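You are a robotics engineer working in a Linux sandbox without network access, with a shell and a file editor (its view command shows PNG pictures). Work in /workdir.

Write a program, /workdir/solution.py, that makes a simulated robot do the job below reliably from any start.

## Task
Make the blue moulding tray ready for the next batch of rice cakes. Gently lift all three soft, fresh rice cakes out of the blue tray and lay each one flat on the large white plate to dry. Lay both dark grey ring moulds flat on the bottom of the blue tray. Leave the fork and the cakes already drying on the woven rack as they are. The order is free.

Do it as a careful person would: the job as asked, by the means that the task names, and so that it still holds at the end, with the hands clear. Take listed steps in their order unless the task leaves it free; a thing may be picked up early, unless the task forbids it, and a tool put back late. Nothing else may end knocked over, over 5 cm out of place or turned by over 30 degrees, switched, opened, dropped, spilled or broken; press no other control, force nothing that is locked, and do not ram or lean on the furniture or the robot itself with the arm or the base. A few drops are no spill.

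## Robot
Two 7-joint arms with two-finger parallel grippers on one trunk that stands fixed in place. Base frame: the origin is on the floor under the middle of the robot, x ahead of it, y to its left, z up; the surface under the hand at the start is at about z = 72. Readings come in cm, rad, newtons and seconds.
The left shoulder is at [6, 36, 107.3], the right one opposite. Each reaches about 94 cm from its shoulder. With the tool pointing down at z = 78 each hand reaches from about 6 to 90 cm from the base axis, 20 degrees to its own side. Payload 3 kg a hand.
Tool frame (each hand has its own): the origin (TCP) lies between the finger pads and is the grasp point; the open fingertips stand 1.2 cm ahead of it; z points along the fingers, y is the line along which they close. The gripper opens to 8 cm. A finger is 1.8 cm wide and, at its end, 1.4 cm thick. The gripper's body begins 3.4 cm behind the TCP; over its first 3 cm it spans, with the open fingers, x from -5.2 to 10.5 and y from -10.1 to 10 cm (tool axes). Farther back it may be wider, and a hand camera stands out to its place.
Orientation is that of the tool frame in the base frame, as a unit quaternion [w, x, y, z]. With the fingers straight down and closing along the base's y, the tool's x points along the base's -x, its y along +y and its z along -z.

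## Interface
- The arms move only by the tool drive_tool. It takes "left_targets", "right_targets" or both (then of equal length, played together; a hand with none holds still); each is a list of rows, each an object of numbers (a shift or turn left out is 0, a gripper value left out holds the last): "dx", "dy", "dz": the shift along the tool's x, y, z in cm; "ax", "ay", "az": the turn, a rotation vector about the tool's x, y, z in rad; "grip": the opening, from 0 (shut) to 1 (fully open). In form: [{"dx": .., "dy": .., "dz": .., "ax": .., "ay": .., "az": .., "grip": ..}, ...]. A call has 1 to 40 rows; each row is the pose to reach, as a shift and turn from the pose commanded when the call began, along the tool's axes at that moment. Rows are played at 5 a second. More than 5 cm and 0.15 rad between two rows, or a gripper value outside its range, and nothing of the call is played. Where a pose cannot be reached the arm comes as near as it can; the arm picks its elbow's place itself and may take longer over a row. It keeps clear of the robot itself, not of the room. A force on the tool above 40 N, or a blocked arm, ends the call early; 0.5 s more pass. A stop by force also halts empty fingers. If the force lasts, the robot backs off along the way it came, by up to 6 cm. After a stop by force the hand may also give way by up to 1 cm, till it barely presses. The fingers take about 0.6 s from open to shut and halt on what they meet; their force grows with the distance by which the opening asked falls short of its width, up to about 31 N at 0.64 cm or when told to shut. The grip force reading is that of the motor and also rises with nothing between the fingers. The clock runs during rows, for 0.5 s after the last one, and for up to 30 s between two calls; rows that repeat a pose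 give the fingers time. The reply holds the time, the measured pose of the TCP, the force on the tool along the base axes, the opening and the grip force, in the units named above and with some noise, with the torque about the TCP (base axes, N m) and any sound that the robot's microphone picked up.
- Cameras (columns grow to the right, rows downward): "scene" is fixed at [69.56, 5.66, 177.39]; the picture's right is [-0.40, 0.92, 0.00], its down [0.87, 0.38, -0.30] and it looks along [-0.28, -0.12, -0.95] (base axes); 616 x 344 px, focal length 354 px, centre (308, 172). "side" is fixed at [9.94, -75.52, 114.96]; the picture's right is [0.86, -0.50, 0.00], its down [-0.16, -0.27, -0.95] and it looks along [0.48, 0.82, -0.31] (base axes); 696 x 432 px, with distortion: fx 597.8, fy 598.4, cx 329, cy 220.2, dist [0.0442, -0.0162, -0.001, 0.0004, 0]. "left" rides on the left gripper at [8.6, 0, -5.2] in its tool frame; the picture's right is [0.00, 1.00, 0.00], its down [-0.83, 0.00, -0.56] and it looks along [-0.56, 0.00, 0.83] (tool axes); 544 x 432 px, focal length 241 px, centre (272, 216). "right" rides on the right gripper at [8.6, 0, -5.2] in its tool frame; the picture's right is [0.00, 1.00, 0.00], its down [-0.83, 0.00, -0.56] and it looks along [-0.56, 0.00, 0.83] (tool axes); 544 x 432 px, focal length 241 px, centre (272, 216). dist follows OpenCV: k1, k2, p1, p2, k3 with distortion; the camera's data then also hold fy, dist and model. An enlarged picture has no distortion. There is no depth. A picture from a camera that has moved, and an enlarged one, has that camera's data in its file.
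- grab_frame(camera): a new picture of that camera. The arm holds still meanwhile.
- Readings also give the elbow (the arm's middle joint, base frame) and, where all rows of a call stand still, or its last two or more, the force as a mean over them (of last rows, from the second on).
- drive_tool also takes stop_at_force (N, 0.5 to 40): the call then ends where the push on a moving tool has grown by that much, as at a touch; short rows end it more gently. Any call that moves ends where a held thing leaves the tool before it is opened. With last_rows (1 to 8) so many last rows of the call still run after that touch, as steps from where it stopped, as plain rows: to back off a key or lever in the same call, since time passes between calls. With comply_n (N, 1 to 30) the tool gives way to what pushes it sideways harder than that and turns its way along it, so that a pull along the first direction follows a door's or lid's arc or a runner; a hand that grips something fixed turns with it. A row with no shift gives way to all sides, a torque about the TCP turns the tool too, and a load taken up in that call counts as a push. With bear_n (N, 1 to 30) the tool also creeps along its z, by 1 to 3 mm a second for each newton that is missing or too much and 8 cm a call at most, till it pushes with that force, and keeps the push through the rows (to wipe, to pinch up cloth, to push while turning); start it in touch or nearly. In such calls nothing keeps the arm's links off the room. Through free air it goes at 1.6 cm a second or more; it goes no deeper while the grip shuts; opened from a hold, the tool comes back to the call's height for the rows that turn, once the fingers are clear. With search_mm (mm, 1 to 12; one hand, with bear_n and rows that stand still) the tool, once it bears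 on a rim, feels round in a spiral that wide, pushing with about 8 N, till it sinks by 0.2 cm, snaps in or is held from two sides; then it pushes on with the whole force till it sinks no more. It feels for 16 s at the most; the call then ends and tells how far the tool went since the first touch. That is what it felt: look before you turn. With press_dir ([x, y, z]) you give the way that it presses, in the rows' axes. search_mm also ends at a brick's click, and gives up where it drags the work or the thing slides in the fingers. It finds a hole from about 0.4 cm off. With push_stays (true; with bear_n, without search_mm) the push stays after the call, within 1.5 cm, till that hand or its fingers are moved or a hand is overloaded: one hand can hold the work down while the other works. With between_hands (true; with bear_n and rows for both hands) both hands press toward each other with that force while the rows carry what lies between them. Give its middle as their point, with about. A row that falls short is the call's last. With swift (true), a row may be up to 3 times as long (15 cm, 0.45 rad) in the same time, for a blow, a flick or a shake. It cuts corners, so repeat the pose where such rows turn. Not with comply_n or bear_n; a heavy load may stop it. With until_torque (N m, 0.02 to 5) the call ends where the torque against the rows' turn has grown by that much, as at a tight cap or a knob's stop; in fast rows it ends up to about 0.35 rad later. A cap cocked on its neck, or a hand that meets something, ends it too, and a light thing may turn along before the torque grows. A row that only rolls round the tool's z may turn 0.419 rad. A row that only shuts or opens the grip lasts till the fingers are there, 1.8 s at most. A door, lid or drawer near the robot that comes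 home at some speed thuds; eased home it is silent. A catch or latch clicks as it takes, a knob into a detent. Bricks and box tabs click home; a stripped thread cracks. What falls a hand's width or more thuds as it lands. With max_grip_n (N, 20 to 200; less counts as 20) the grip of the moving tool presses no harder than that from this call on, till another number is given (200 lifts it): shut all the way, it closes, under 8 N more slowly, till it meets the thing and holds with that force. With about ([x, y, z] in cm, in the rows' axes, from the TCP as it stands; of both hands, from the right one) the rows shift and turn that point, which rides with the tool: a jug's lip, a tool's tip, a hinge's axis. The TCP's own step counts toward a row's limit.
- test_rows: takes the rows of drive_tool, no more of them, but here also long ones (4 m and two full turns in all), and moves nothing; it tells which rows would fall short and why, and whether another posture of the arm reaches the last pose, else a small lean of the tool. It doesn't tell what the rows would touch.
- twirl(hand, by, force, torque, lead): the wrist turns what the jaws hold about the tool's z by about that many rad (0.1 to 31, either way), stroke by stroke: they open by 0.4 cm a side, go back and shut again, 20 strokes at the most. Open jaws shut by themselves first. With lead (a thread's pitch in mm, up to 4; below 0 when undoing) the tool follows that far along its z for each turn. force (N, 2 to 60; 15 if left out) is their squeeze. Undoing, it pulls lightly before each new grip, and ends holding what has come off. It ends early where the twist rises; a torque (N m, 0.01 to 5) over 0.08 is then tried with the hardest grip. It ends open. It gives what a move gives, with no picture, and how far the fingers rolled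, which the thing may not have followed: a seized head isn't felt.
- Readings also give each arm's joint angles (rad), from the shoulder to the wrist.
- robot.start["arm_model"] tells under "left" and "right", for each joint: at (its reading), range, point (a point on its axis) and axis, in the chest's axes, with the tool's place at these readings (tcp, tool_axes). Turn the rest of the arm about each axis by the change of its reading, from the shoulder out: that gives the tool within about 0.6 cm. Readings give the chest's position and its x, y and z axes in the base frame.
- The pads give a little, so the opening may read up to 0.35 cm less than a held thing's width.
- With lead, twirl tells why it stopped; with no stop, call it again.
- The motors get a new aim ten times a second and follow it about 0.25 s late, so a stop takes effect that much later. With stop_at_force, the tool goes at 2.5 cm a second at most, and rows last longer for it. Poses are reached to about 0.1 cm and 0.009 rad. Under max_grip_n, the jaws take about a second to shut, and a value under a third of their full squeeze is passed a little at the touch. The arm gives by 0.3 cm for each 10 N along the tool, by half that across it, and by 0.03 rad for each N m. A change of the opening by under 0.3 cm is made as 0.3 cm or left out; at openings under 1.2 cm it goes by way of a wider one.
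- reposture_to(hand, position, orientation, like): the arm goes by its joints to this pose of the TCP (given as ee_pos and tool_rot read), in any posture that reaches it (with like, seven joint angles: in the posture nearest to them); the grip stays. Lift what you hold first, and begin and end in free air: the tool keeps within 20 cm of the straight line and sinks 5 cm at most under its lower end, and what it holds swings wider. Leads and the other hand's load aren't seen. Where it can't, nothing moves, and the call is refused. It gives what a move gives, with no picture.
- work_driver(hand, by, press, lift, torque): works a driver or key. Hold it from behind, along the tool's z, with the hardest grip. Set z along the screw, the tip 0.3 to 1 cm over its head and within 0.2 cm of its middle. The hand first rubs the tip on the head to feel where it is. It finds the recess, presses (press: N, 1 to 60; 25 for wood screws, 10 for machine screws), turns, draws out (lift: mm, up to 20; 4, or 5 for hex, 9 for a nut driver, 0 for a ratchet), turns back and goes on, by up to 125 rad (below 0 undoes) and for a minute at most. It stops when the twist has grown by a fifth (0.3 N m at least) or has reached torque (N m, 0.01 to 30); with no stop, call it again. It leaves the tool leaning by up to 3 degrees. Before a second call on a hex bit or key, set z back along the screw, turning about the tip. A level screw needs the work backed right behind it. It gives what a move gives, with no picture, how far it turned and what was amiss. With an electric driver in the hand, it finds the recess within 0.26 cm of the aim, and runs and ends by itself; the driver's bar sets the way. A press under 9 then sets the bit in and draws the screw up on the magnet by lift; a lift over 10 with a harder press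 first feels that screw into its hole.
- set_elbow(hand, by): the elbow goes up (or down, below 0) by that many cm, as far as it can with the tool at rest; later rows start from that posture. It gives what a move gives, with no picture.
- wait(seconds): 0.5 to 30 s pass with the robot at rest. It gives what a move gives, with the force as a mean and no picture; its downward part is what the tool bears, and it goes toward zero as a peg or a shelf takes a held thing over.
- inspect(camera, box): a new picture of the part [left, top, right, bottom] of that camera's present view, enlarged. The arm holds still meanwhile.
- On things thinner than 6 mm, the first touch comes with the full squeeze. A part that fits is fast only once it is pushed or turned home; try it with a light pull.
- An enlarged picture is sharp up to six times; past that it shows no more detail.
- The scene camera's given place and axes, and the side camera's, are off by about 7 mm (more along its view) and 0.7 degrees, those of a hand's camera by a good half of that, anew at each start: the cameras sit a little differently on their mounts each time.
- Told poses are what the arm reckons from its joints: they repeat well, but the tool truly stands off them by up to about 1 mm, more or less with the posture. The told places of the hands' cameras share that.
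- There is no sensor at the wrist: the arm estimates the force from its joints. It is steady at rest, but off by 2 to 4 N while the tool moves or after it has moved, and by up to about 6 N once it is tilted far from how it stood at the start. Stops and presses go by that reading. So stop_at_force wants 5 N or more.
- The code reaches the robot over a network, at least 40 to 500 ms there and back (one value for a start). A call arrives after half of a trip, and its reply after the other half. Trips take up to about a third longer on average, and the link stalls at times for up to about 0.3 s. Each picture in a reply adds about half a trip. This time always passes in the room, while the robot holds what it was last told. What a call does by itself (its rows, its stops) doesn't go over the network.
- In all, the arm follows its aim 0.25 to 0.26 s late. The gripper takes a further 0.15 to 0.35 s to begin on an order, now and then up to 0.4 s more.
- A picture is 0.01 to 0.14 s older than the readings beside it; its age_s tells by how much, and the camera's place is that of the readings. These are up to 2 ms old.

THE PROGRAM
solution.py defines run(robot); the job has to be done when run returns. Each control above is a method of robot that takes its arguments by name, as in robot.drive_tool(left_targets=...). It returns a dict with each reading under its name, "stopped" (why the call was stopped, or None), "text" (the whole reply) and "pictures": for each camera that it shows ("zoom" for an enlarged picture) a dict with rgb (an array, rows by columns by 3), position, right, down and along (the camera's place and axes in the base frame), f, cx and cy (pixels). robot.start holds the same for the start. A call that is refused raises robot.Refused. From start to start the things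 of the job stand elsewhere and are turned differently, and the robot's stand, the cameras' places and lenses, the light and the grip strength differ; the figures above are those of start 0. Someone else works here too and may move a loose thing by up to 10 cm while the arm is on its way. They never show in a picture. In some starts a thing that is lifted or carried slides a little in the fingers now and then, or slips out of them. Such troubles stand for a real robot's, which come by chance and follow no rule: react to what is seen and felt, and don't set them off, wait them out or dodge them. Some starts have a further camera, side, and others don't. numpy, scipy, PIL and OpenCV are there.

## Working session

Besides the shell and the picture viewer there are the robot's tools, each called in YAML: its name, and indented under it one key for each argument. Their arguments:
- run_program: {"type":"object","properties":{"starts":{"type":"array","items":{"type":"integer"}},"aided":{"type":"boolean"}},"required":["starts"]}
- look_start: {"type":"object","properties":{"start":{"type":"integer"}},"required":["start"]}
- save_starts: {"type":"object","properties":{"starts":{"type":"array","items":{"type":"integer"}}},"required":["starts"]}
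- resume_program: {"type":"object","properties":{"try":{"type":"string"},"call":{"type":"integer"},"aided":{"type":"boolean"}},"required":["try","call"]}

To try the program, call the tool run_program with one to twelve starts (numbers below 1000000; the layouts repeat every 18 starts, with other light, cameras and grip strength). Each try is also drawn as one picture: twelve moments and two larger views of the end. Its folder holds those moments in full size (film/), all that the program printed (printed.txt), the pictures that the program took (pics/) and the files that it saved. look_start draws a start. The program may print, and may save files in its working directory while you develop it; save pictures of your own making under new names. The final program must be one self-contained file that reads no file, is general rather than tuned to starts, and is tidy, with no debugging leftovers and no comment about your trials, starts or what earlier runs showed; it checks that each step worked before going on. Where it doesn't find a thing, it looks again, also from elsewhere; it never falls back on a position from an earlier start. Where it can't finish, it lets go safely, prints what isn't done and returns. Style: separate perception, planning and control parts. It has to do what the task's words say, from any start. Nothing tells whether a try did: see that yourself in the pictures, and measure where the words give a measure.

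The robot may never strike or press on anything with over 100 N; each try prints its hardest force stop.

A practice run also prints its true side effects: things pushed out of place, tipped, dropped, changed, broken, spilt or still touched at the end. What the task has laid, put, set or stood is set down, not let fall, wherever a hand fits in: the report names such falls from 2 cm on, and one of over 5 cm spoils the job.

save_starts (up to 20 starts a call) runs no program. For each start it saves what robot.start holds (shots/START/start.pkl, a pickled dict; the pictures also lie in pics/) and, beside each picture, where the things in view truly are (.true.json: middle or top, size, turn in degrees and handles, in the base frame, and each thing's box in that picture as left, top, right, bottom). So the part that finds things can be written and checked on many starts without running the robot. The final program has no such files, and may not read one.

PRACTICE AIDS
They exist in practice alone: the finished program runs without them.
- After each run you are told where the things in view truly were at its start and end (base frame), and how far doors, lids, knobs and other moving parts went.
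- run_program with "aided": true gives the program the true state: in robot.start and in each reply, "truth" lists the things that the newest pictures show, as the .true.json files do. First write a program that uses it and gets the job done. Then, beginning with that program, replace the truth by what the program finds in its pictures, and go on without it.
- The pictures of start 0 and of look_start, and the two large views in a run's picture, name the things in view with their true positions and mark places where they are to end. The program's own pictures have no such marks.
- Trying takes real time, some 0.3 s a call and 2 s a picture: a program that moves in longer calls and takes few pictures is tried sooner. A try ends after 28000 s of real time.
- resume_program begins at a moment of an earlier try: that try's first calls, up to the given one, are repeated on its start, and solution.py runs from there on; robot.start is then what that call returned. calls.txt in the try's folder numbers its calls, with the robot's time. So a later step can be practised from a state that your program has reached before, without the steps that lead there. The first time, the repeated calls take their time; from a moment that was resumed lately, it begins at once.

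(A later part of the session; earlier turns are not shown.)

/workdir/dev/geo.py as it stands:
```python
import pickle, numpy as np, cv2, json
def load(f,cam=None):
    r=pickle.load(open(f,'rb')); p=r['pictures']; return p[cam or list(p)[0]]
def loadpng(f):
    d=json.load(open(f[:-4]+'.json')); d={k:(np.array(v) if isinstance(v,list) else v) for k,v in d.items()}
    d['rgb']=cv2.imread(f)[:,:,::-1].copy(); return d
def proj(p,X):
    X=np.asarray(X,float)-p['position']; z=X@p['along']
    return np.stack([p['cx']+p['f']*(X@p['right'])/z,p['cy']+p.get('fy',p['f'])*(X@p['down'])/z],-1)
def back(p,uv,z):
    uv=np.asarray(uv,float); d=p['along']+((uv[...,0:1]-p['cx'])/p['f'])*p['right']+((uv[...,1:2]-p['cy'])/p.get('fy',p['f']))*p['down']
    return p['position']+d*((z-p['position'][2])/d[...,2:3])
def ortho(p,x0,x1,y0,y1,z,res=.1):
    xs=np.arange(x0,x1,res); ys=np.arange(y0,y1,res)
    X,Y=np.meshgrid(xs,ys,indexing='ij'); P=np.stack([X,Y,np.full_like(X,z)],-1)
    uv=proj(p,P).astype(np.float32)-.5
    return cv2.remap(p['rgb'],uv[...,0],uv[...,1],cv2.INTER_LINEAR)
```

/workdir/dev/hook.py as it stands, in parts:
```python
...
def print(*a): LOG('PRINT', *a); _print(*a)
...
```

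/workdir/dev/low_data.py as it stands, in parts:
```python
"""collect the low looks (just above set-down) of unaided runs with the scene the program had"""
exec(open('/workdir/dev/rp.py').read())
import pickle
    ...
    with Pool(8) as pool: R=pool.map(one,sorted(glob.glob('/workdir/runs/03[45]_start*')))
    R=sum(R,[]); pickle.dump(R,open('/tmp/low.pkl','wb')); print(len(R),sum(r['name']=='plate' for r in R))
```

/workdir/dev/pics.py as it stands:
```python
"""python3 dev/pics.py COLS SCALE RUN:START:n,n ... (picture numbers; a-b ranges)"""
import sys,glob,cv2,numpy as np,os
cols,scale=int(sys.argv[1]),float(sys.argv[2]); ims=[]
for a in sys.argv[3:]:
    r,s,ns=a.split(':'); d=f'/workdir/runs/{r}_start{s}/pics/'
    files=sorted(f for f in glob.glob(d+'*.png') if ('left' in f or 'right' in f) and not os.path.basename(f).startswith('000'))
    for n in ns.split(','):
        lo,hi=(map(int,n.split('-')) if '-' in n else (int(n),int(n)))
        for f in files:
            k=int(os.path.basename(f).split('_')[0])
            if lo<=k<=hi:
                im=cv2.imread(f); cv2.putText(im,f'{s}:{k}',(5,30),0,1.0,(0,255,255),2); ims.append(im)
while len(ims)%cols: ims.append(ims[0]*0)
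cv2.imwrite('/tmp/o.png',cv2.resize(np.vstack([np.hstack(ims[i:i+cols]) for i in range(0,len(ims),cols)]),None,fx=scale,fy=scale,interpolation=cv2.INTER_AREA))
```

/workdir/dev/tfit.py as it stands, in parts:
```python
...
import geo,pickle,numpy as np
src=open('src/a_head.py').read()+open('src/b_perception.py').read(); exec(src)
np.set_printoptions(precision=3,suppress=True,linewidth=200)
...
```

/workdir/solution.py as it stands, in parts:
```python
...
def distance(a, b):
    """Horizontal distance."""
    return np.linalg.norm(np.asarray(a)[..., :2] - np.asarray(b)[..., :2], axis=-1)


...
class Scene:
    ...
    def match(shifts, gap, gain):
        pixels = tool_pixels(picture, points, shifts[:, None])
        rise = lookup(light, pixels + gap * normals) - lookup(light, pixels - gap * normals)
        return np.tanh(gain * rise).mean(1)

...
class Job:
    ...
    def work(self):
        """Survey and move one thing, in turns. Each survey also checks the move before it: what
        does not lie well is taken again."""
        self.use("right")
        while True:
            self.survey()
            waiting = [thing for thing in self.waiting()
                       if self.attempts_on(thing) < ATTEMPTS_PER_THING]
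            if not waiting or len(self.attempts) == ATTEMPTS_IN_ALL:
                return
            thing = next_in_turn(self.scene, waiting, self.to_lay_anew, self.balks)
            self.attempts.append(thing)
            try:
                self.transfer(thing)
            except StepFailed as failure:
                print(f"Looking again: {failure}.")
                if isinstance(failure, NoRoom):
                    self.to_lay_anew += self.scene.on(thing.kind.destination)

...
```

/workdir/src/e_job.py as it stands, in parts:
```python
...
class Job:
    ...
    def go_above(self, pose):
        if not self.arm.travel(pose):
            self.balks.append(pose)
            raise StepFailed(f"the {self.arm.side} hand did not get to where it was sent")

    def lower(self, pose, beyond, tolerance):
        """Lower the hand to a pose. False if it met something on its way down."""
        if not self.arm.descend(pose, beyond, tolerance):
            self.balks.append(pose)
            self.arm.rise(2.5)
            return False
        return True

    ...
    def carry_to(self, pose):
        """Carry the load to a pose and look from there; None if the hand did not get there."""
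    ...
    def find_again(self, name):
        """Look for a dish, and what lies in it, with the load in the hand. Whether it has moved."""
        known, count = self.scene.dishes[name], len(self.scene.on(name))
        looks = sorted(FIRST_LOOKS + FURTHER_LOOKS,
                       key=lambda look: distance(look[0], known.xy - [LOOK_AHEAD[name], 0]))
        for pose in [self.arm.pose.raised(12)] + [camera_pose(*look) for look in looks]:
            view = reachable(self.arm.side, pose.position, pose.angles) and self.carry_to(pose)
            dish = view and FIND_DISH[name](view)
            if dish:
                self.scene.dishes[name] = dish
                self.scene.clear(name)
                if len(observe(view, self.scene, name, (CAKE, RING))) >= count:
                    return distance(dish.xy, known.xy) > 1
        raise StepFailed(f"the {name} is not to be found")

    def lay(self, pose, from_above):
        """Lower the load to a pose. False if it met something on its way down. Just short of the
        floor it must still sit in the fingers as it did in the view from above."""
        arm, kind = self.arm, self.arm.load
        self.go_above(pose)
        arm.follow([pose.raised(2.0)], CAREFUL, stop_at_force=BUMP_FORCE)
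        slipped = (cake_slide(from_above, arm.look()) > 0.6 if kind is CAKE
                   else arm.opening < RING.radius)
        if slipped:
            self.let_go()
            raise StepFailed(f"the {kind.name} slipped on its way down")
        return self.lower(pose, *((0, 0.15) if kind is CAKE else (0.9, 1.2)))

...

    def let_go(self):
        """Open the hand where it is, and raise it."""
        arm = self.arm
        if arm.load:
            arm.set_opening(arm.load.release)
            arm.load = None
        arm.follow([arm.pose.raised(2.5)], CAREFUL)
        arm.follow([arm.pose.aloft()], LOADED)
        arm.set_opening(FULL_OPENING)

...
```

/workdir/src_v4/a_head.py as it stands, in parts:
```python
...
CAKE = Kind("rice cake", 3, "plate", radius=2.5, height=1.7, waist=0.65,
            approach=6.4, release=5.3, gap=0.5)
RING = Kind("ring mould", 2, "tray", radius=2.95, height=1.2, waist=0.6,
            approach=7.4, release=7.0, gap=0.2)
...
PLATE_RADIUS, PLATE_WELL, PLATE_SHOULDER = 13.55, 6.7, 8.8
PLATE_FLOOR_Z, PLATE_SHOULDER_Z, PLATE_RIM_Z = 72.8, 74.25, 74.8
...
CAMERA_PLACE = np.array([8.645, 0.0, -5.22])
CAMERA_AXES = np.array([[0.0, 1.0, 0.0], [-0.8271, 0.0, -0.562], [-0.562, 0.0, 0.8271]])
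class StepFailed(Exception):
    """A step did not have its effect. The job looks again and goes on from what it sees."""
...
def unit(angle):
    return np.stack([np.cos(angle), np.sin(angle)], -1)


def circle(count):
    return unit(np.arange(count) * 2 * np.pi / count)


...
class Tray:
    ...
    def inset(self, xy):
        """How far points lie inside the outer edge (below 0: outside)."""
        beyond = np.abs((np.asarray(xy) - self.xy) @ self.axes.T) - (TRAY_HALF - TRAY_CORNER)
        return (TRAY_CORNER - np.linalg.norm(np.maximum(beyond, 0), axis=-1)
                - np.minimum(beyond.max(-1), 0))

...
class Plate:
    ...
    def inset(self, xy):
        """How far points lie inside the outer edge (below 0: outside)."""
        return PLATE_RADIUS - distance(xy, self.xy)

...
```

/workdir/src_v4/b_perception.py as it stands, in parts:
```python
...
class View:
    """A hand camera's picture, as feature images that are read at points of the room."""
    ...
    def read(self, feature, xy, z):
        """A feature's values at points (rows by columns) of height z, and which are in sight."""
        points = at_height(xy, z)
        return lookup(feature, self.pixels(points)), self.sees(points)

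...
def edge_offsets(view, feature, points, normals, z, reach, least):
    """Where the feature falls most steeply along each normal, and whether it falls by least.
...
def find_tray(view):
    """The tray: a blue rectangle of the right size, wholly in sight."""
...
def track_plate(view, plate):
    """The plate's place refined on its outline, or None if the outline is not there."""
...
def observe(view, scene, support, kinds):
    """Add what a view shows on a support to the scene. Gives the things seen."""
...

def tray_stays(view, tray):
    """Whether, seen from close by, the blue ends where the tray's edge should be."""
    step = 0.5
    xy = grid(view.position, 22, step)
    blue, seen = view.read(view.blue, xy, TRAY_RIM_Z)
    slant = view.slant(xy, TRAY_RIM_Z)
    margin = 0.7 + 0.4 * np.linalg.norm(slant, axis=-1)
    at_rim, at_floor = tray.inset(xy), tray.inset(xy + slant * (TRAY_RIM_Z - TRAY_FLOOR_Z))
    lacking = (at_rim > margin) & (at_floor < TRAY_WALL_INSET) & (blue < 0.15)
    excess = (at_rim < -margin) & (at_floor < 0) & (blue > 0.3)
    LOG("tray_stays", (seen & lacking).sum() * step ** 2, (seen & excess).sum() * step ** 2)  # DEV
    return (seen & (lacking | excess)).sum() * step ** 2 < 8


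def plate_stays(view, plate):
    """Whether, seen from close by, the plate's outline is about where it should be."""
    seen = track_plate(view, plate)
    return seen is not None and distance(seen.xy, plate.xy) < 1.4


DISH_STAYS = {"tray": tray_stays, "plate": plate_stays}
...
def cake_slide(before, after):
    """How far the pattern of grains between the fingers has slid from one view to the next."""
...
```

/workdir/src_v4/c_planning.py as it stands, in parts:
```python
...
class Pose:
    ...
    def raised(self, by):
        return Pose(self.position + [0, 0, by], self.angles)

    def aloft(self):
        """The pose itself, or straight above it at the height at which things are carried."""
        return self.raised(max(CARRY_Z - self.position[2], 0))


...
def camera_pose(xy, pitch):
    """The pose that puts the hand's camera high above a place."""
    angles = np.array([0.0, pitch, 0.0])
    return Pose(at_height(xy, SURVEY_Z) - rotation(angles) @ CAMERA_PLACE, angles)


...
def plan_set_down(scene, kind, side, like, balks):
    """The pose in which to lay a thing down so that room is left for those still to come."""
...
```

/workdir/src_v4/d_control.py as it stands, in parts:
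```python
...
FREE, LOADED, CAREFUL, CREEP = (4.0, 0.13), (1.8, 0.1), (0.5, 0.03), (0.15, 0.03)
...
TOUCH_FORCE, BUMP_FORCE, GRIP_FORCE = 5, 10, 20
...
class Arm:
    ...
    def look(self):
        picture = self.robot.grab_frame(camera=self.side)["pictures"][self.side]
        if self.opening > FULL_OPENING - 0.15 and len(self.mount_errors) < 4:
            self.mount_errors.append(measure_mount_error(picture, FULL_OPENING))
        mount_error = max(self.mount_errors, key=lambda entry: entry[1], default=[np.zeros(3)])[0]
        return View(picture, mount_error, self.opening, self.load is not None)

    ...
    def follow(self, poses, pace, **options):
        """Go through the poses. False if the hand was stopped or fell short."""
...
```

```bash
cd /workdir && cat runs/035_start123/printed.txt; python3 dev/pics.py 4 0.8 035:123:3,24-60
```

```text
Done: the cakes lie on the plate and the rings in the tray.
```

View /tmp/o.png

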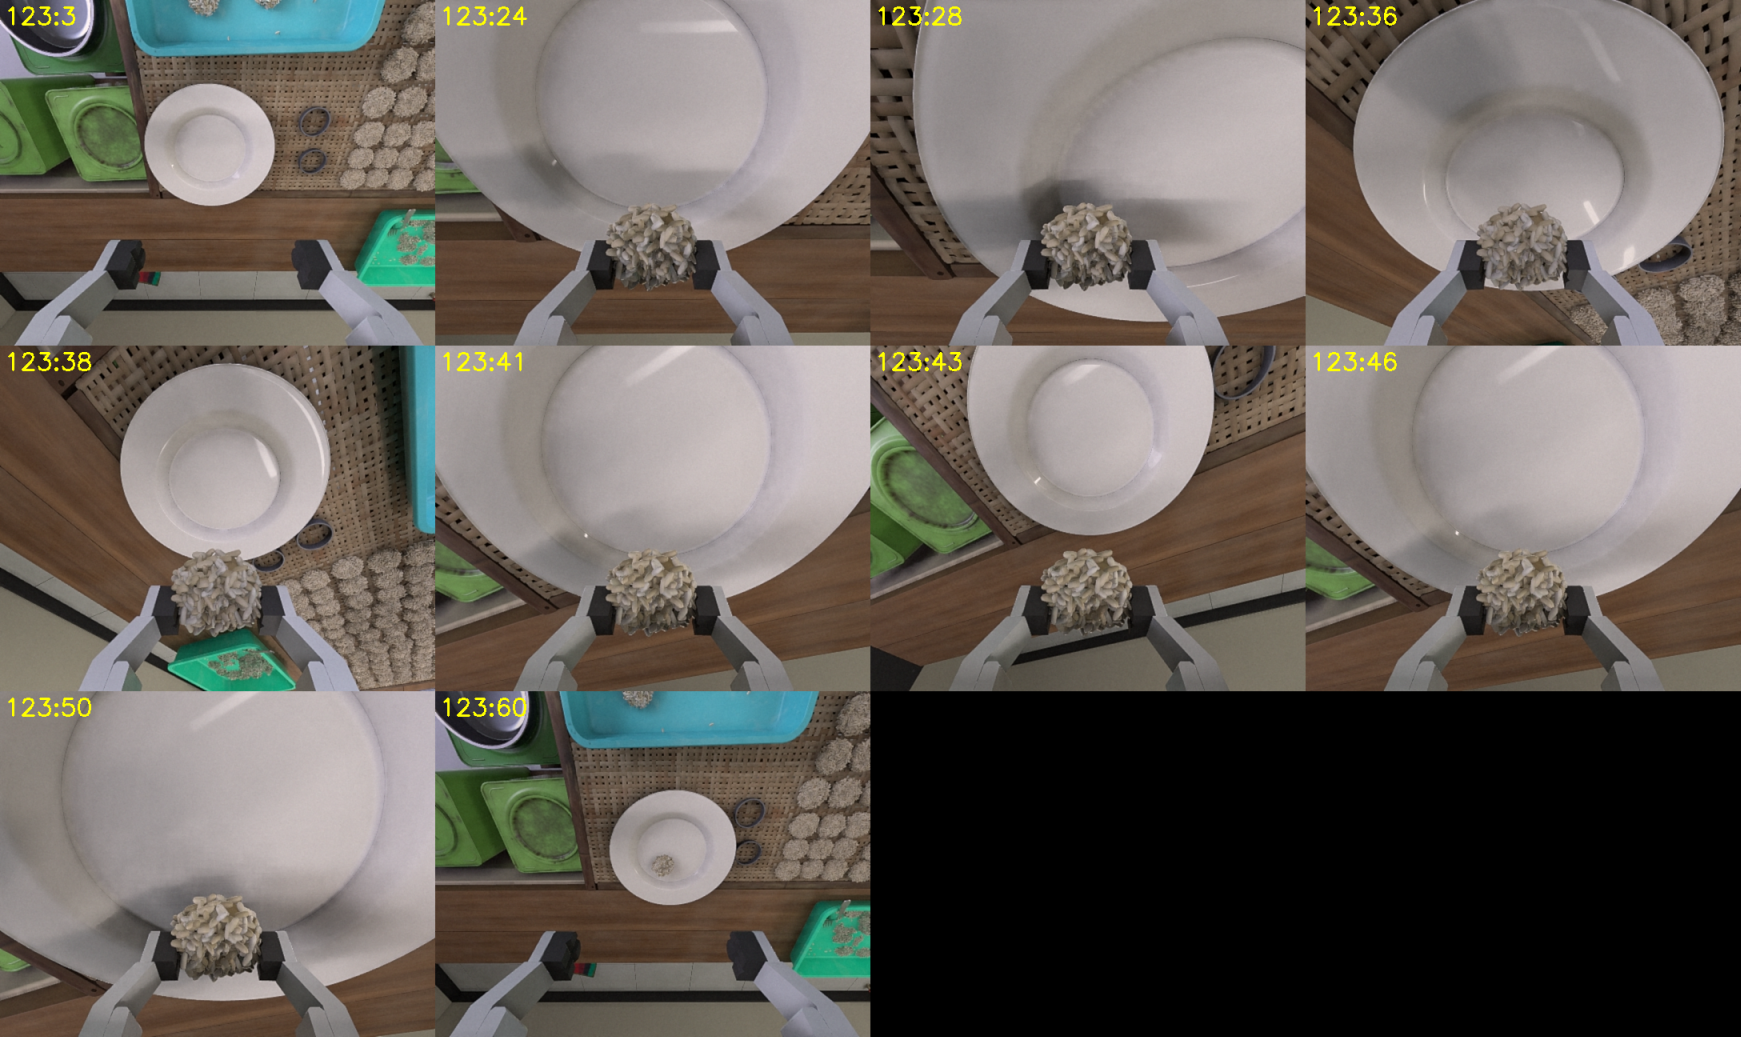

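```bash
cd /workdir && for d in runs/0[23]*_start*; do if [ -f $d/printed.txt ] && grep -q "Looking again\|Not done" $d/printed.txt; then echo "$d: $(grep -c . $d/printed.txt) $(grep 'Looking again\|Not done' $d/printed.txt | sed 's/Looking again: //' | tr '\n' '|' | cut -c1-230) $(grep -l 'fault' $d/solution.py >/dev/null && echo FAULT)"; fi; done; python3 dev/pics.py 4 0.8 034:114:3-45
```

```text
runs/020_start61: 5 the rice cake slipped out of the hand.|the rice cake is not where it was laid.|the ring mould slipped out of the hand.|the ring mould slipped out of the hand.| FAULT
runs/020_start62: 12 the rice cake slipped out of the hand.|the rice cake slipped out of the hand.|the hand met something on its way down.|the hand met something on its way down.|the hand met something on its way down.|no way to take a rice cake.|no w FAULT
runs/020_start63: 11 the rice cake slipped out of the hand.|the rice cake slipped out of the hand.|the hand met something on its way down.|the hand met something on its way down.|no way to take a rice cake.|no way to take a rice cake.|no way to take a FAULT
runs/020_start64: 7 the rice cake slipped out of the hand.|the rice cake did not come up with the hand.|the rice cake could not be brought to the plate.|the rice cake did not come up with the hand.|the rice cake slipped out of the hand.|the ring moul FAULT
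runs/021_start62: 5 the hand met something on its way down.|the hand met something on its way down.|the hand met something on its way down.|there is no way to take the rice cake.|Not done: a rice cake does not lie well in the plate; a rice cake does  FAULT
runs/023_start81: 2 the rice cake did not come up with the hand.| FAULT
runs/024_start90: 2 the ring mould could not be brought to the tray.| FAULT
runs/024_start91: 4 the rice cake did not come up with the hand.|the rice cake slipped out of the hand.|the rice cake did not come up with the hand.| FAULT
runs/024_start94: 7 the rice cake is not where it was laid.|the rice cake did not come up with the hand.|the rice cake did not come up with the hand.|there is no way to take the rice cake.|the hand met something on its way down.|there is no way to ta FAULT
runs/032_start98: 2 the rice cake did not come up with the hand.| FAULT
runs/033_start100: 3 the rice cake slipped on its way down.|the ring mould slipped on its way down.| FAULT
runs/033_start101: 3 the rice cake slipped on its way down.|the ring mould slipped on its way down.| FAULT
runs/033_start102: 3 the rice cake slipped on its way down.|the ring mould slipped on its way down.| FAULT
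runs/033_start98: 4 the rice cake slipped on its way down.|the rice cake did not come up with the hand.|the ring mould slipped on its way down.| FAULT
runs/033_start99: 3 the rice cake slipped on its way down.|the ring mould slipped on its way down.| FAULT
runs/034_start114: 3 the rice cake did not come up with the hand.|the rice cake did not come up with the hand.| FAULT
runs/035_start118: 6 the rice cake slipped out of the hand.|the rice cake did not come up with the hand.|the hand met something on its way down.|the hand met something on its way down.|there is no way to take the rice cake.|Not done: a rice cake does  FAULT
```

View /tmp/o.png

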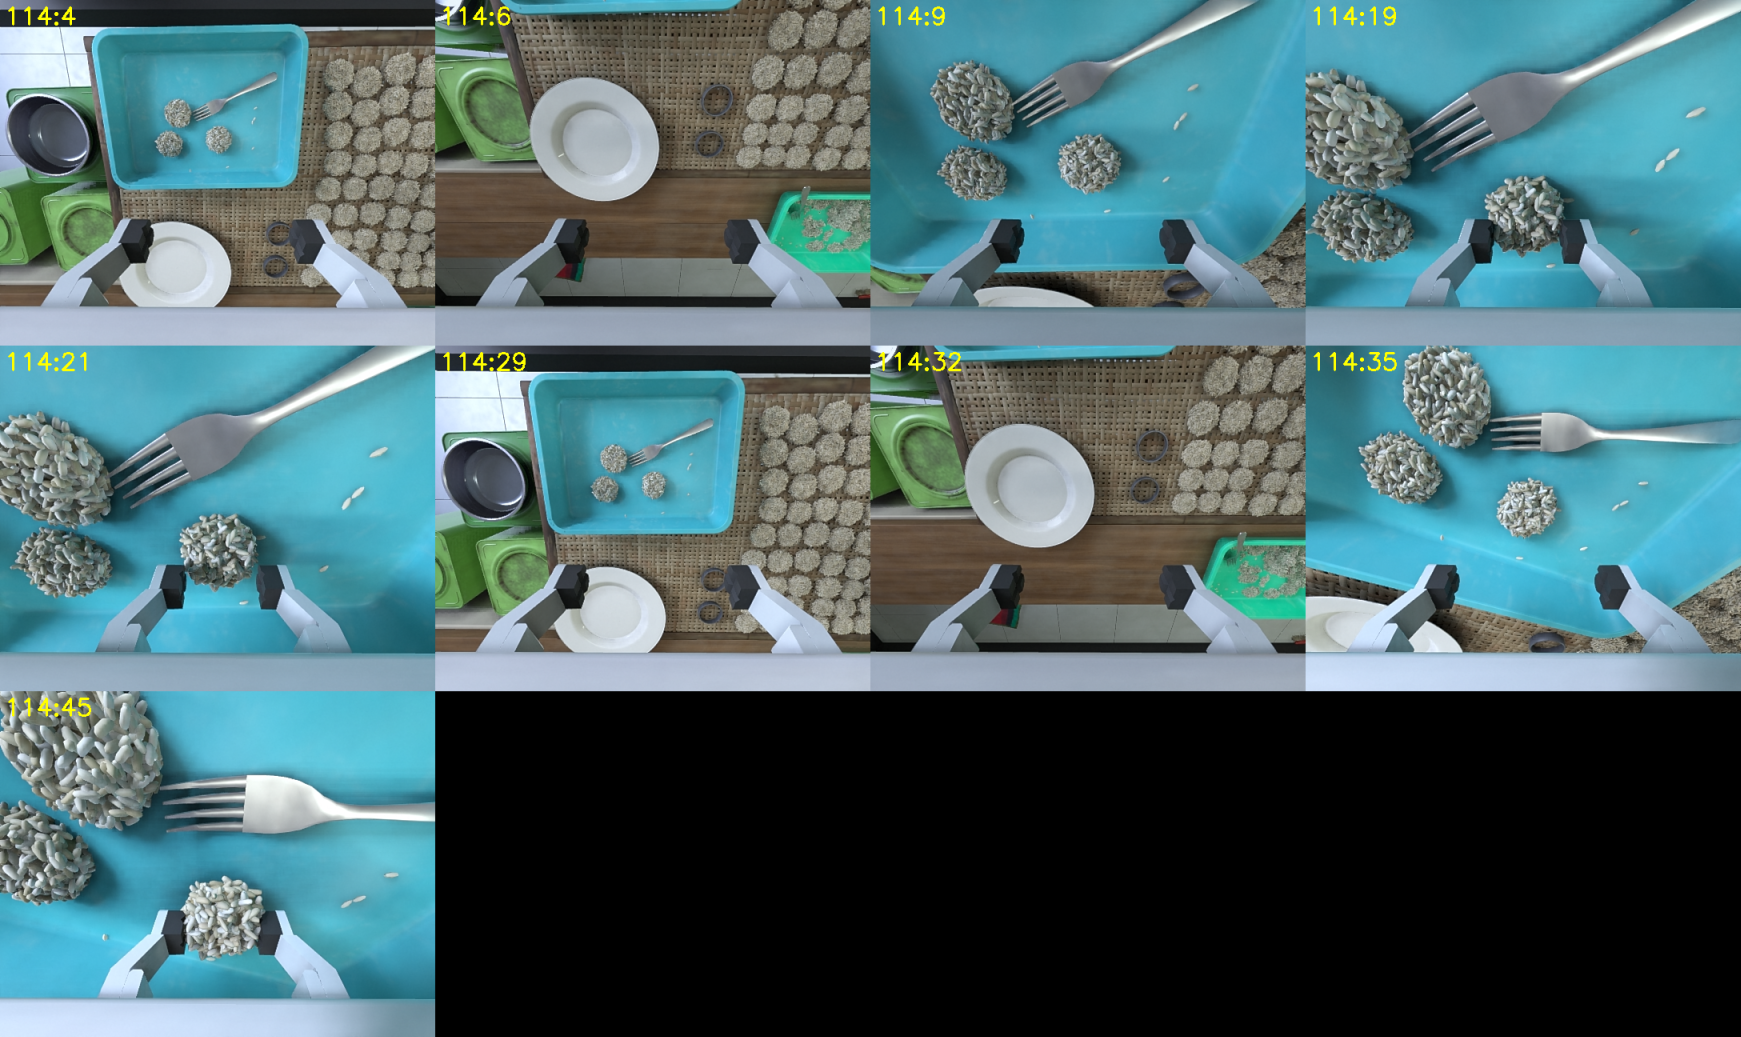

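```bash
cd /workdir && grep -l "not where it was\." runs/*/printed.txt | head; cat > /tmp/t3.py <<'EOF'
exec(open('/workdir/dev/rp.py').read())
import pickle
R=[r for r in pickle.load(open('/tmp/low.pkl','rb')) if not any(k in r['f'] for k in ('118/pics/028','123/pics/028','123/pics/050'))]
MOVED=[r for r in pickle.load(open('/tmp/low.pkl','rb')) if any(k in r['f'] for k in ('118/pics/028','123/pics/028'))]
def stat(v,pl,span):
    n=circle(192); pts=pl.xy+PLATE_RADIUS*n
    o,f,s=edge_offsets(v,v.white,pts,n,PLATE_RIM_Z,span,0.06)
    val,_=v.read(v.white,pts[:,None]+np.array([-span,span])[:,None]*n[:,None],PLATE_RIM_Z)
    c=val[:,0]-val[:,1]
    return s.sum(), f.sum()/max(s.sum(),1), (c[s]>0.15).mean() if s.any() else 1, np.abs(o[s]).max() if s.any() else 0, c[s].min() if s.any() else 0
rng=np.random.default_rng(0)
for key in ('f','hover'):
  V=[(r,View(geo.loadpng(r[key]),r['me'],4.05,True)) for r in R]
  for span in (1.5,1.2):
    S=np.array([stat(v,Plate(r['xy']),span) for r,v in V])
    print(key,span,'unmoved: seen min/med',S[:,0].min(),np.median(S[:,0]),'found min',np.sort(S[:,1])[:3],'contrast share min',np.sort(S[:,2])[:4],'max off',np.sort(S[:,3])[-4:],'min c',np.sort(S[:,4])[:4])
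    for dist in (2,3,4,6,9):
        T=np.array([stat(v,Plate(r['xy']+dist*unit(rng.uniform(0,7))),span) for r,v in V for _ in range(6)]); T=T[T[:,0]>=6]
        print('   shift',dist,len(T),'pass found>=.8',(T[:,1]>=.8).mean().round(2),'pass contrast>=.8',(T[:,2]>=.8).mean().round(2))
    if key=='f': print('   moved',[np.round(stat(View(geo.loadpng(r[key]),r['me'],4.05,True),Plate(r['xy']),span),2) for r in MOVED])
EOF
python3 /tmp/t3.py
```

```text
runs/016_start55/printed.txt
runs/016_start56/printed.txt
runs/016_start58/printed.txt
runs/019_start49/printed.txt
f 1.5 unmoved: seen min/med 7.0 24.0 found min [1. 1. 1.] contrast share min [0.47 0.57 0.83 0.86] max off [1.29 1.3  1.31 1.31] min c [-0.52 -0.27 -0.27 -0.15]
   shift 2 306 pass found>=.8 0.46 pass contrast>=.8 0.38
   shift 3 306 pass found>=.8 0.11 pass contrast>=.8 0.08
   shift 4 306 pass found>=.8 0.05 pass contrast>=.8 0.01
   shift 6 306 pass found>=.8 0.02 pass contrast>=.8 0.0
   shift 9 306 pass found>=.8 0.07 pass contrast>=.8 0.02
   moved [array([24.  ,  0.17,  0.21,  1.27, -0.01]), array([27.  ,  0.44,  0.07,  1.35, -0.91])]
f 1.2 unmoved: seen min/med 10.0 26.0 found min [1. 1. 1.] contrast share min [0.5  0.52 0.7  0.88] max off [1.04 1.05 1.05 1.06] min c [-0.46 -0.28 -0.26 -0.2 ]
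   shift 2 306 pass found>=.8 0.25 pass contrast>=.8 0.16
   shift 3 306 pass found>=.8 0.05 pass contrast>=.8 0.02
   shift 4 306 pass found>=.8 0.02 pass contrast>=.8 0.01
   shift 6 305 pass found>=.8 0.01 pass contrast>=.8 0.0
   shift 9 306 pass found>=.8 0.04 pass contrast>=.8 0.01
   moved [array([25.  ,  0.08,  0.2 ,  1.02,  0.01]), array([27.  ,  0.3 ,  0.  ,  1.07, -0.44])]
hover 1.5 unmoved: seen min/med 43.0 70.0 found min [0.96 1.   1.  ] contrast share min [0.62 0.8  0.81 0.84] max off [1.32 1.32 1.32 1.33] min c [-0.45 -0.28 -0.2  -0.19]
   shift 2 306 pass found>=.8 0.5 pass contrast>=.8 0.34
   shift 3 306 pass found>=.8 0.1 pass contrast>=.8 0.05
   shift 4 306 pass found>=.8 0.06 pass contrast>=.8 0.01
   shift 6 306 pass found>=.8 0.01 pass contrast>=.8 0.0
   shift 9 306 pass found>=.8 0.03 pass contrast>=.8 0.0
hover 1.2 unmoved: seen min/med 43.0 84.0 found min [1. 1. 1.] contrast share min [0.65 0.82 0.84 0.87] max off [1.05 1.05 1.05 1.06] min c [-0.44 -0.25 -0.2  -0.15]
   shift 2 306 pass found>=.8 0.22 pass contrast>=.8 0.11
   shift 3 306 pass found>=.8 0.06 pass contrast>=.8 0.0
   shift 4 306 pass found>=.8 0.01 pass contrast>=.8 0.0
   shift 6 306 pass found>=.8 0.0 pass contrast>=.8 0.0
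   shift 9 306 pass found>=.8 0.01 pass contrast>=.8 0.0
```

```bash
cd /workdir && for d in 016_start55 016_start56 016_start58 019_start49; do echo "== $d  injected: $(grep -c 'dev fault\|_fault\|FAULT' runs/$d/solution.py)"; cat runs/$d/printed.txt | cut -c1-150 | head; done; cat dev/fault.py | head -40; cat > /tmp/t4.py <<'EOF'
exec(open('/workdir/dev/rp.py').read())
# true moves of untouched things between looks, in aided runs
for d in sorted(glob.glob('/workdir/runs/*_start*')):
    if not os.path.exists(d+'/log.txt'): continue
    last={}; ev=[]
    for l in open(d+'/log.txt'):
        m=re.match(r'(\d+) LOOK (\w+) (.*)',l)
        if not m: continue
        try: T=ast.literal_eval(m.group(3))
        except Exception: continue
        for name,p in T:
            if name[:4] in ('dinn','blue','moul','fork') and sum(n==name for n,_ in T)==1 and p:
                if name in last and distance(last[name],p)>1.5: ev.append((int(m.group(1)),name,round(float(distance(last[name],p)),1)))
                last[name]=p
    if ev: print(d[14:],ev)
EOF
python3 /tmp/t4.py | cut -c1-220
```

```text
== 016_start55  injected: 8
Looking again: the rice cake slipped out of the hand.
Looking again: the rice cake slipped out of the hand.
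Looking again: the rice cake is not where it was.
Looking again: the rice cake is not where it was.
Looking again: the ring mould slipped out of the hand.
Looking again: the ring mould slipped out of the hand.
Done: the cakes lie on the plate and the rings in the tray.
== 016_start56  injected: 8
Looking again: the rice cake is not where it was laid.
Looking again: the rice cake did not come up with the hand.
Looking again: the rice cake did not come up with the hand.
Looking again: the rice cake slipped out of the hand.
Looking again: the rice cake is not where it was.
Looking again: the rice cake is not where it was.
Looking again: the rice cake is not where it was.
Looking again: the rice cake is not where it was.
Looking again: the ring mould slipped out of the hand.
Looking again: the ring mould slipped out of the hand.
== 016_start58  injected: 8
Looking again: the rice cake is not where it was laid.
Looking again: the rice cake is not where it was laid.
Looking again: the rice cake is not where it was.
Looking again: the rice cake is not where it was.
Looking again: the rice cake could not be brought to the plate.
Looking again: the rice cake did not come up with the hand.
Looking again: the rice cake could not be brought to the plate.
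Stopped: row 1 steps farther than a row can; nothing moved.
Not done: a rice cake does not lie well in the plate; a rice cake does not lie well in the plate; a rice cake does not lie well in the plate; a ring m
== 019_start49  injected: 8
Looking again: the rice cake is not where it was laid.
Looking again: the rice cake is not where it was laid.
Looking again: the ring mould slipped out of the hand.
Looking again: the ring mould slipped out of the hand.
Looking again: the rice cake is not where it was.
Looking again: the rice cake is not where it was.
Looking again: the rice cake is not where it was.
Looking again: the rice cake is not where it was.
Not done: ring mould not found; a rice cake does not lie well in the plate.

# ---- dev fault injection: lets the load go somewhere on the way
FAULT_KINDS = (CAKE, RING)
_rng = None; _faults = {CAKE: 0, RING: 0}
_travel = Arm.travel
def _faulty_travel(arm, goal):
    global _rng
    if _rng is None:
        s = arm.robot.start; _rng = np.random.default_rng(int(abs(s['right_ee_pos'][0] * 100 + s['left_ee_pos'][1] * 1000)))
    kind = arm.load
    if kind in FAULT_KINDS and _faults[kind] < 2 and distance(goal.position, arm.pose.position) > 8 and _rng.random() < 0.7:
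        _faults[kind] += 1
        a, b, u = arm.pose.aloft(), goal.aloft(), _rng.uniform(0, 1)
        _travel(arm, Pose(a.position + u * (b.position - a.position), a.angles + u * (b.angles - a.angles)))
        LOG('PRINT FAULT', kind.name, round(u, 2), arm.pose.position)
        w = arm.opening
        arm._drive([{'grip': 0.85}]); arm._drive([{'grip': w / 8 if kind is CAKE else 0}])
    return _travel(arm, goal)
Arm.travel = _faulty_travel
006_start0 [(18, 'dinne', 6.0)]
010_start37 [(31, 'dinne', 5.7)]
012_start52 [(20, 'dinne', 5.7)]
022_start65 [(26, 'dinne', 6.8)]
026_start91 [(19, 'dinne', 8.5)]
```

```bash
cd /workdir && cp -r src src_v5_before && cat > /tmp/t5.py <<'EOF'
exec(open('/workdir/dev/rp.py').read())
import pickle
def tcp(p):
    ax=np.array([p['right'],p['down'],p['along']]); return p['position']-(CAMERA_AXES@CAMERA_PLACE)@ax
res=[]; sh={3:[],6:[],9:[]}; rng=np.random.default_rng(1)
ME={r['f'].split('/')[3]:r['me'] for r in pickle.load(open('/tmp/low.pkl','rb')) if 'right' in r['f']}
vals=[]
def LOG(*a):
    if a[0]=='tray_stays': vals.append(a[1]+a[2])
for run,me in ME.items():
    fs=[f for f in sorted(glob.glob(f'/workdir/runs/{run}/pics/*right.png')) if not os.path.basename(f).startswith('000')]
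    P=[geo.loadpng(f) for f in fs]
    tray=next(filter(None,(find_tray(View(p,me,8.0)) for p in sorted(P[:2],key=lambda p:p['position'][0]))))
    for f,p in zip(fs,P):
        t=tcp(p)
        if t[2]<77.5 and tray.inset(t[:2])>3:
            v=View(p,me,4.05,True); ok=tray_stays(v,tray); res.append((vals[-1],f[14:],round(t[2],1)))
            for d in sh: sh[d].append(tray_stays(v,Tray(tray.xy+d*unit(rng.uniform(0,7)),tray.yaw)))
print(len(res),sorted(res)[-8:]); print({d:np.mean(v).round(2) for d,v in sh.items()})
R=[r for r in pickle.load(open('/tmp/low.pkl','rb')) if not any(k in r['f'] for k in ('118/pics/028','123/pics/028','123/pics/050'))]
for key in ('f','hover'):
  V=[(r,View(geo.loadpng(r[key]),r['me'],4.05,True)) for r in R]
  for span,least in ((1.2,0.06),(1.0,0.06),(1.2,0.1),(1.2,0.15)):
    def share(v,xy):
        n=circle(192); o,f,s=edge_offsets(v,v.white,xy+PLATE_RADIUS*n,n,PLATE_RIM_Z,span,least); return f.sum()/max(s.sum(),1)
    print(key,span,least,np.sort([share(v,r['xy']) for r,v in V])[:4],'off 0.6:',np.mean([share(v,r['xy']+0.6*unit(rng.uniform(0,7)))>=0.85 for r,v in V for _ in range(4)]).round(2),{d:np.mean([share(v,r['xy']+d*unit(rng.uniform(0,7)))>=0.85 for r,v in V for _ in range(6)]).round(2) for d in (2,3,5,7,10)})
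EOF
python3 /tmp/t5.py
```

```text
108 [(np.float64(0.25), '035_start120/pics/021_right.png', np.float64(75.4)), (np.float64(0.25), '035_start122/pics/089_right.png', np.float64(74.8)), (np.float64(1.75), '034_start114/pics/019_right.png', np.float64(74.5)), (np.float64(2.0), '034_start114/pics/021_right.png', np.float64(75.3)), (np.float64(4.25), '034_start114/pics/138_right.png', np.float64(74.7)), (np.float64(5.5), '034_start114/pics/045_right.png', np.float64(74.6)), (np.float64(6.0), '034_start114/pics/047_right.png', np.float64(75.2)), (np.float64(6.0), '034_start114/pics/140_right.png', np.float64(75.3))]
{3: np.float64(0.94), 6: np.float64(0.86), 9: np.float64(0.76)}
f 1.2 0.06 [1. 1. 1. 1.] off 0.6: 0.96 {2: np.float64(0.24), 3: np.float64(0.08), 5: np.float64(0.0), 7: np.float64(0.01), 10: np.float64(0.01)}
f 1.0 0.06 [0.72 0.77 0.85 1.  ] off 0.6: 0.87 {2: np.float64(0.14), 3: np.float64(0.03), 5: np.float64(0.01), 7: np.float64(0.01), 10: np.float64(0.0)}
f 1.2 0.1 [1. 1. 1. 1.] off 0.6: 0.92 {2: np.float64(0.21), 3: np.float64(0.05), 5: np.float64(0.01), 7: np.float64(0.01), 10: np.float64(0.0)}
f 1.2 0.15 [0.67 0.91 0.93 0.94] off 0.6: 0.9 {2: np.float64(0.18), 3: np.float64(0.03), 5: np.float64(0.0), 7: np.float64(0.0), 10: np.float64(0.0)}
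hover 1.2 0.06 [1. 1. 1. 1.] off 0.6: 1.0 {2: np.float64(0.15), 3: np.float64(0.04), 5: np.float64(0.0), 7: np.float64(0.01), 10: np.float64(0.0)}
hover 1.0 0.06 [0.98 1.   1.   1.  ] off 0.6: 1.0 {2: np.float64(0.07), 3: np.float64(0.02), 5: np.float64(0.0), 7: np.float64(0.0), 10: np.float64(0.0)}
hover 1.2 0.1 [0.77 0.92 0.96 0.98] off 0.6: 0.98 {2: np.float64(0.13), 3: np.float64(0.02), 5: np.float64(0.01), 7: np.float64(0.01), 10: np.float64(0.0)}
hover 1.2 0.15 [0.69 0.69 0.87 0.91] off 0.6: 0.96 {2: np.float64(0.09), 3: np.float64(0.03), 5: np.float64(0.0), 7: np.float64(0.0), 10: np.float64(0.0)}
```

```bash
cd /workdir && python3 - <<'EOF'
import re
def sub(f,a,b):
    s=open(f).read(); assert s.count(a)==1,(f,a,s.count(a)); open(f,'w').write(s.replace(a,b))
B,J='src/b_perception.py','src/e_job.py'
sub(B,'''    """Whether, seen from close by, the plate's outline is about where it should be."""
    seen = track_plate(view, plate)
    return seen is not None and distance(seen.xy, plate.xy) < 1.4
''','''    """Whether, seen from close by, the white ends where the plate's edge should be."""
    normals = circle(192)
    _, found, seen = edge_offsets(view, view.white, plate.xy + PLATE_RADIUS * normals, normals,
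                                  PLATE_RIM_Z, 1.2, 0.06)
    LOG("plate outline", found.sum(), seen.sum())  # DEV
    return found.sum() >= 0.85 * seen.sum()
''')
sub(J,'''for pose in [self.arm.pose.raised(12)] + [camera_pose(*look) for look in looks]:''',
      '''for pose in [self.arm.pose.aloft().raised(12)] + [camera_pose(*look) for look in looks]:''')
s=open(J).read()
a=s.index('    def lay(self, pose, from_above):'); b=s.index('    def let_go(self):')
s=s[:a]+'''    def bring_near(self, pose, from_above):
        """Lower the load till it is just short of a pose, and look from there. It must still sit
        in the fingers as it did in the view from above."""
        arm, kind = self.arm, self.arm.load
        self.go_above(pose)
        arm.follow([pose.raised(2.0)], CAREFUL, stop_at_force=BUMP_FORCE)
        view = arm.look()
        slipped = cake_slide(from_above, view) > 0.6 if kind is CAKE else arm.opening < RING.radius
        if slipped:
            self.let_go()
            raise StepFailed(f"the {kind.name} slipped on its way down")
        return view

    def bring_down(self, like):
        """Carry the load to its destination and lower it to the floor. Seen from above, and again
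        from just short of the floor, the dish must be in its place; if not, it is looked for."""
        kind, name, sure = self.arm.load, self.arm.load.destination, False
        beyond, tolerance = (0, 0.15) if kind is CAKE else (0.9, 1.2)
        for _ in range(6):
            hover = plan_set_down(self.scene, kind, self.arm.side, like, self.balks)
            view = self.carry_to(hover)
            if view is None:
                self.balks.append(hover)
                continue
            stays = sure or DISH_STAYS[name](view, self.scene.dishes[name])
            if stays:
                observe(view, self.scene, name, [kind])
                like = (hover.angles[0], *like[1:])
                pose = plan_set_down(self.scene, kind, self.arm.side, like, self.balks)
                view = self.bring_near(pose, view)
                stays = sure or DISH_STAYS[name](view, self.scene.dishes[name])
            if stays and self.lower(pose, beyond, tolerance):
                return
            sure = not stays and not self.find_again(name)
        raise StepFailed(f"the {kind.name} could not be brought to the {name}")

'''+s[b:]
open(J,'w').write(s)
EOF
dev/build.sh dev/hook.py; awk 'length>100' src/*.py | grep -v '# DEV'
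```

```text
1340 solution.py
```

run_program:
  starts: [118,123]

```text
start 118: the program ran to its end; ended at 258 s after 137 calls; force stops 0; side effects: none; picture: runs/036_start118/film.png
truly, at the start (base frame, cm): fresh rice cake middle [38.3, -8.2, 73.0]; dinner plate middle [76.3, -10.2, 73.4], turned -98.0 degrees; fresh rice cake middle [44.4, -10.2, 73.0]; fresh rice cake middle [43.7, 0.1, 73.0]; ring mould middle [61.2, 11.0, 72.6], turned 44.0 degrees; blue tray top [38.8, -3.0, 72.3], turned -89.0 degrees; ring mould middle [76.8, 13.3, 72.6], turned 20.0 degrees; drying rice cake middle [54.4, 24.3, 72.7], turned -82.0 degrees; drying rice cake middle [48.5, 25.5, 72.8], turned 43.0 degrees; drying rice cake middle [54.2, 30.0, 72.7], turned 144.0 degrees; drying rice cake middle [60.7, 23.1, 72.7], turned 67.0 degrees; drying rice cake middle [60.6, 29.0, 72.7], turned -154.0 degrees; drying rice cake middle [49.0, 31.1, 72.7], turned -156.0 degrees; drying rice cake middle [42.6, 24.7, 72.7], turned 112.0 degrees; drying rice cake middle [54.1, 35.9, 72.7], turned -48.0 degrees; drying rice cake middle [43.6, 30.9, 72.7], turned -108.0 degrees
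truly, at the end (base frame, cm): fresh rice cake middle [74.1, -7.0, 73.4]; dinner plate middle [76.3, -10.2, 73.4], turned -98.0 degrees; fresh rice cake middle [74.1, -13.2, 73.4]; fresh rice cake middle [79.9, -10.1, 73.5]; ring mould middle [43.7, -7.9, 72.9], turned 44.0 degrees; blue tray top [39.0, -2.9, 72.3], turned -89.0 degrees; ring mould middle [43.8, 2.2, 72.9], turned 26.0 degrees; drying rice cake middle [62.3, 47.5, 72.7], turned -69.0 degrees; drying rice cake middle [61.4, 41.4, 72.7], turned 97.0 degrees; drying rice cake middle [55.9, 47.8, 72.7], turned -121.0 degrees; drying rice cake middle [55.0, 41.6, 72.8], turned 173.0 degrees; drying rice cake middle [67.4, 41.7, 72.7], turned -29.0 degrees; drying rice cake middle [60.4, 53.3, 72.7], turned 142.0 degrees; drying rice cake middle [67.9, 47.7, 72.7], turned -148.0 degrees; drying rice cake middle [60.3, 35.2, 72.7], turned -164.0 degrees; drying rice cake middle [54.1, 53.5, 72.8], turned -76.0 degrees
Done: the cakes lie on the plate and the rings in the tray.

start 123: the program ran to its end; ended at 289 s after 143 calls; force stops 0; side effects: none; picture: runs/036_start123/film.png
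truly, at the start (base frame, cm): fresh rice cake middle [38.3, -3.2, 73.0]; dinner plate middle [70.4, -4.8, 73.2], turned 89.0 degrees; fresh rice cake middle [44.4, -5.2, 73.0]; fresh rice cake middle [43.7, 5.1, 73.0]; ring mould middle [64.2, 16.4, 72.6], turned 153.0 degrees; blue tray top [38.9, 2.0, 72.3], turned -89.0 degrees; ring mould middle [73.0, 18.0, 72.6], turned -90.0 degrees; drying rice cake middle [42.6, 29.7, 72.7], turned 112.0 degrees; drying rice cake middle [48.5, 30.5, 72.8], turned 43.0 degrees; drying rice cake middle [36.9, 28.7, 72.7], turned 157.0 degrees; drying rice cake middle [43.6, 35.9, 72.7], turned -108.0 degrees; drying rice cake middle [38.2, 34.4, 72.7], turned -80.0 degrees; drying rice cake middle [49.0, 36.1, 72.7], turned -156.0 degrees; drying rice cake middle [54.4, 29.3, 72.7], turned -82.0 degrees; drying rice cake middle [54.2, 35.0, 72.7], turned 144.0 degrees; drying rice cake middle [32.6, 33.5, 72.8], turned -177.0 degrees
truly, at the end (base frame, cm): fresh rice cake middle [67.9, -2.7, 73.3]; dinner plate middle [69.7, 0.4, 73.2], turned 89.0 degrees; fresh rice cake middle [67.5, 3.8, 73.3]; fresh rice cake middle [73.6, 0.5, 73.3]; ring mould middle [43.3, 7.1, 72.9], turned -164.0 degrees; blue tray top [38.8, 1.9, 72.3], turned -89.0 degrees; ring mould middle [38.6, -5.8, 72.9], turned -90.0 degrees; drying rice cake middle [55.0, 46.6, 72.8], turned 173.0 degrees; drying rice cake middle [60.3, 40.2, 72.7], turned -164.0 degrees; drying rice cake middle [54.1, 40.9, 72.7], turned -48.0 degrees; drying rice cake middle [67.0, 39.6, 72.7], turned -11.0 degrees; drying rice cake middle [49.0, 46.9, 72.7], turned -128.0 degrees; drying rice cake middle [60.6, 34.0, 72.7], turned -154.0 degrees; drying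 rice cake middle [54.2, 35.0, 72.7], turned 144.0 degrees; drying rice cake middle [48.4, 41.4, 72.7], turned 30.0 degrees; drying rice cake middle [72.8, 46.8, 72.7], turned -161.0 degrees
Done: the cakes lie on the plate and the rings in the tray.
```

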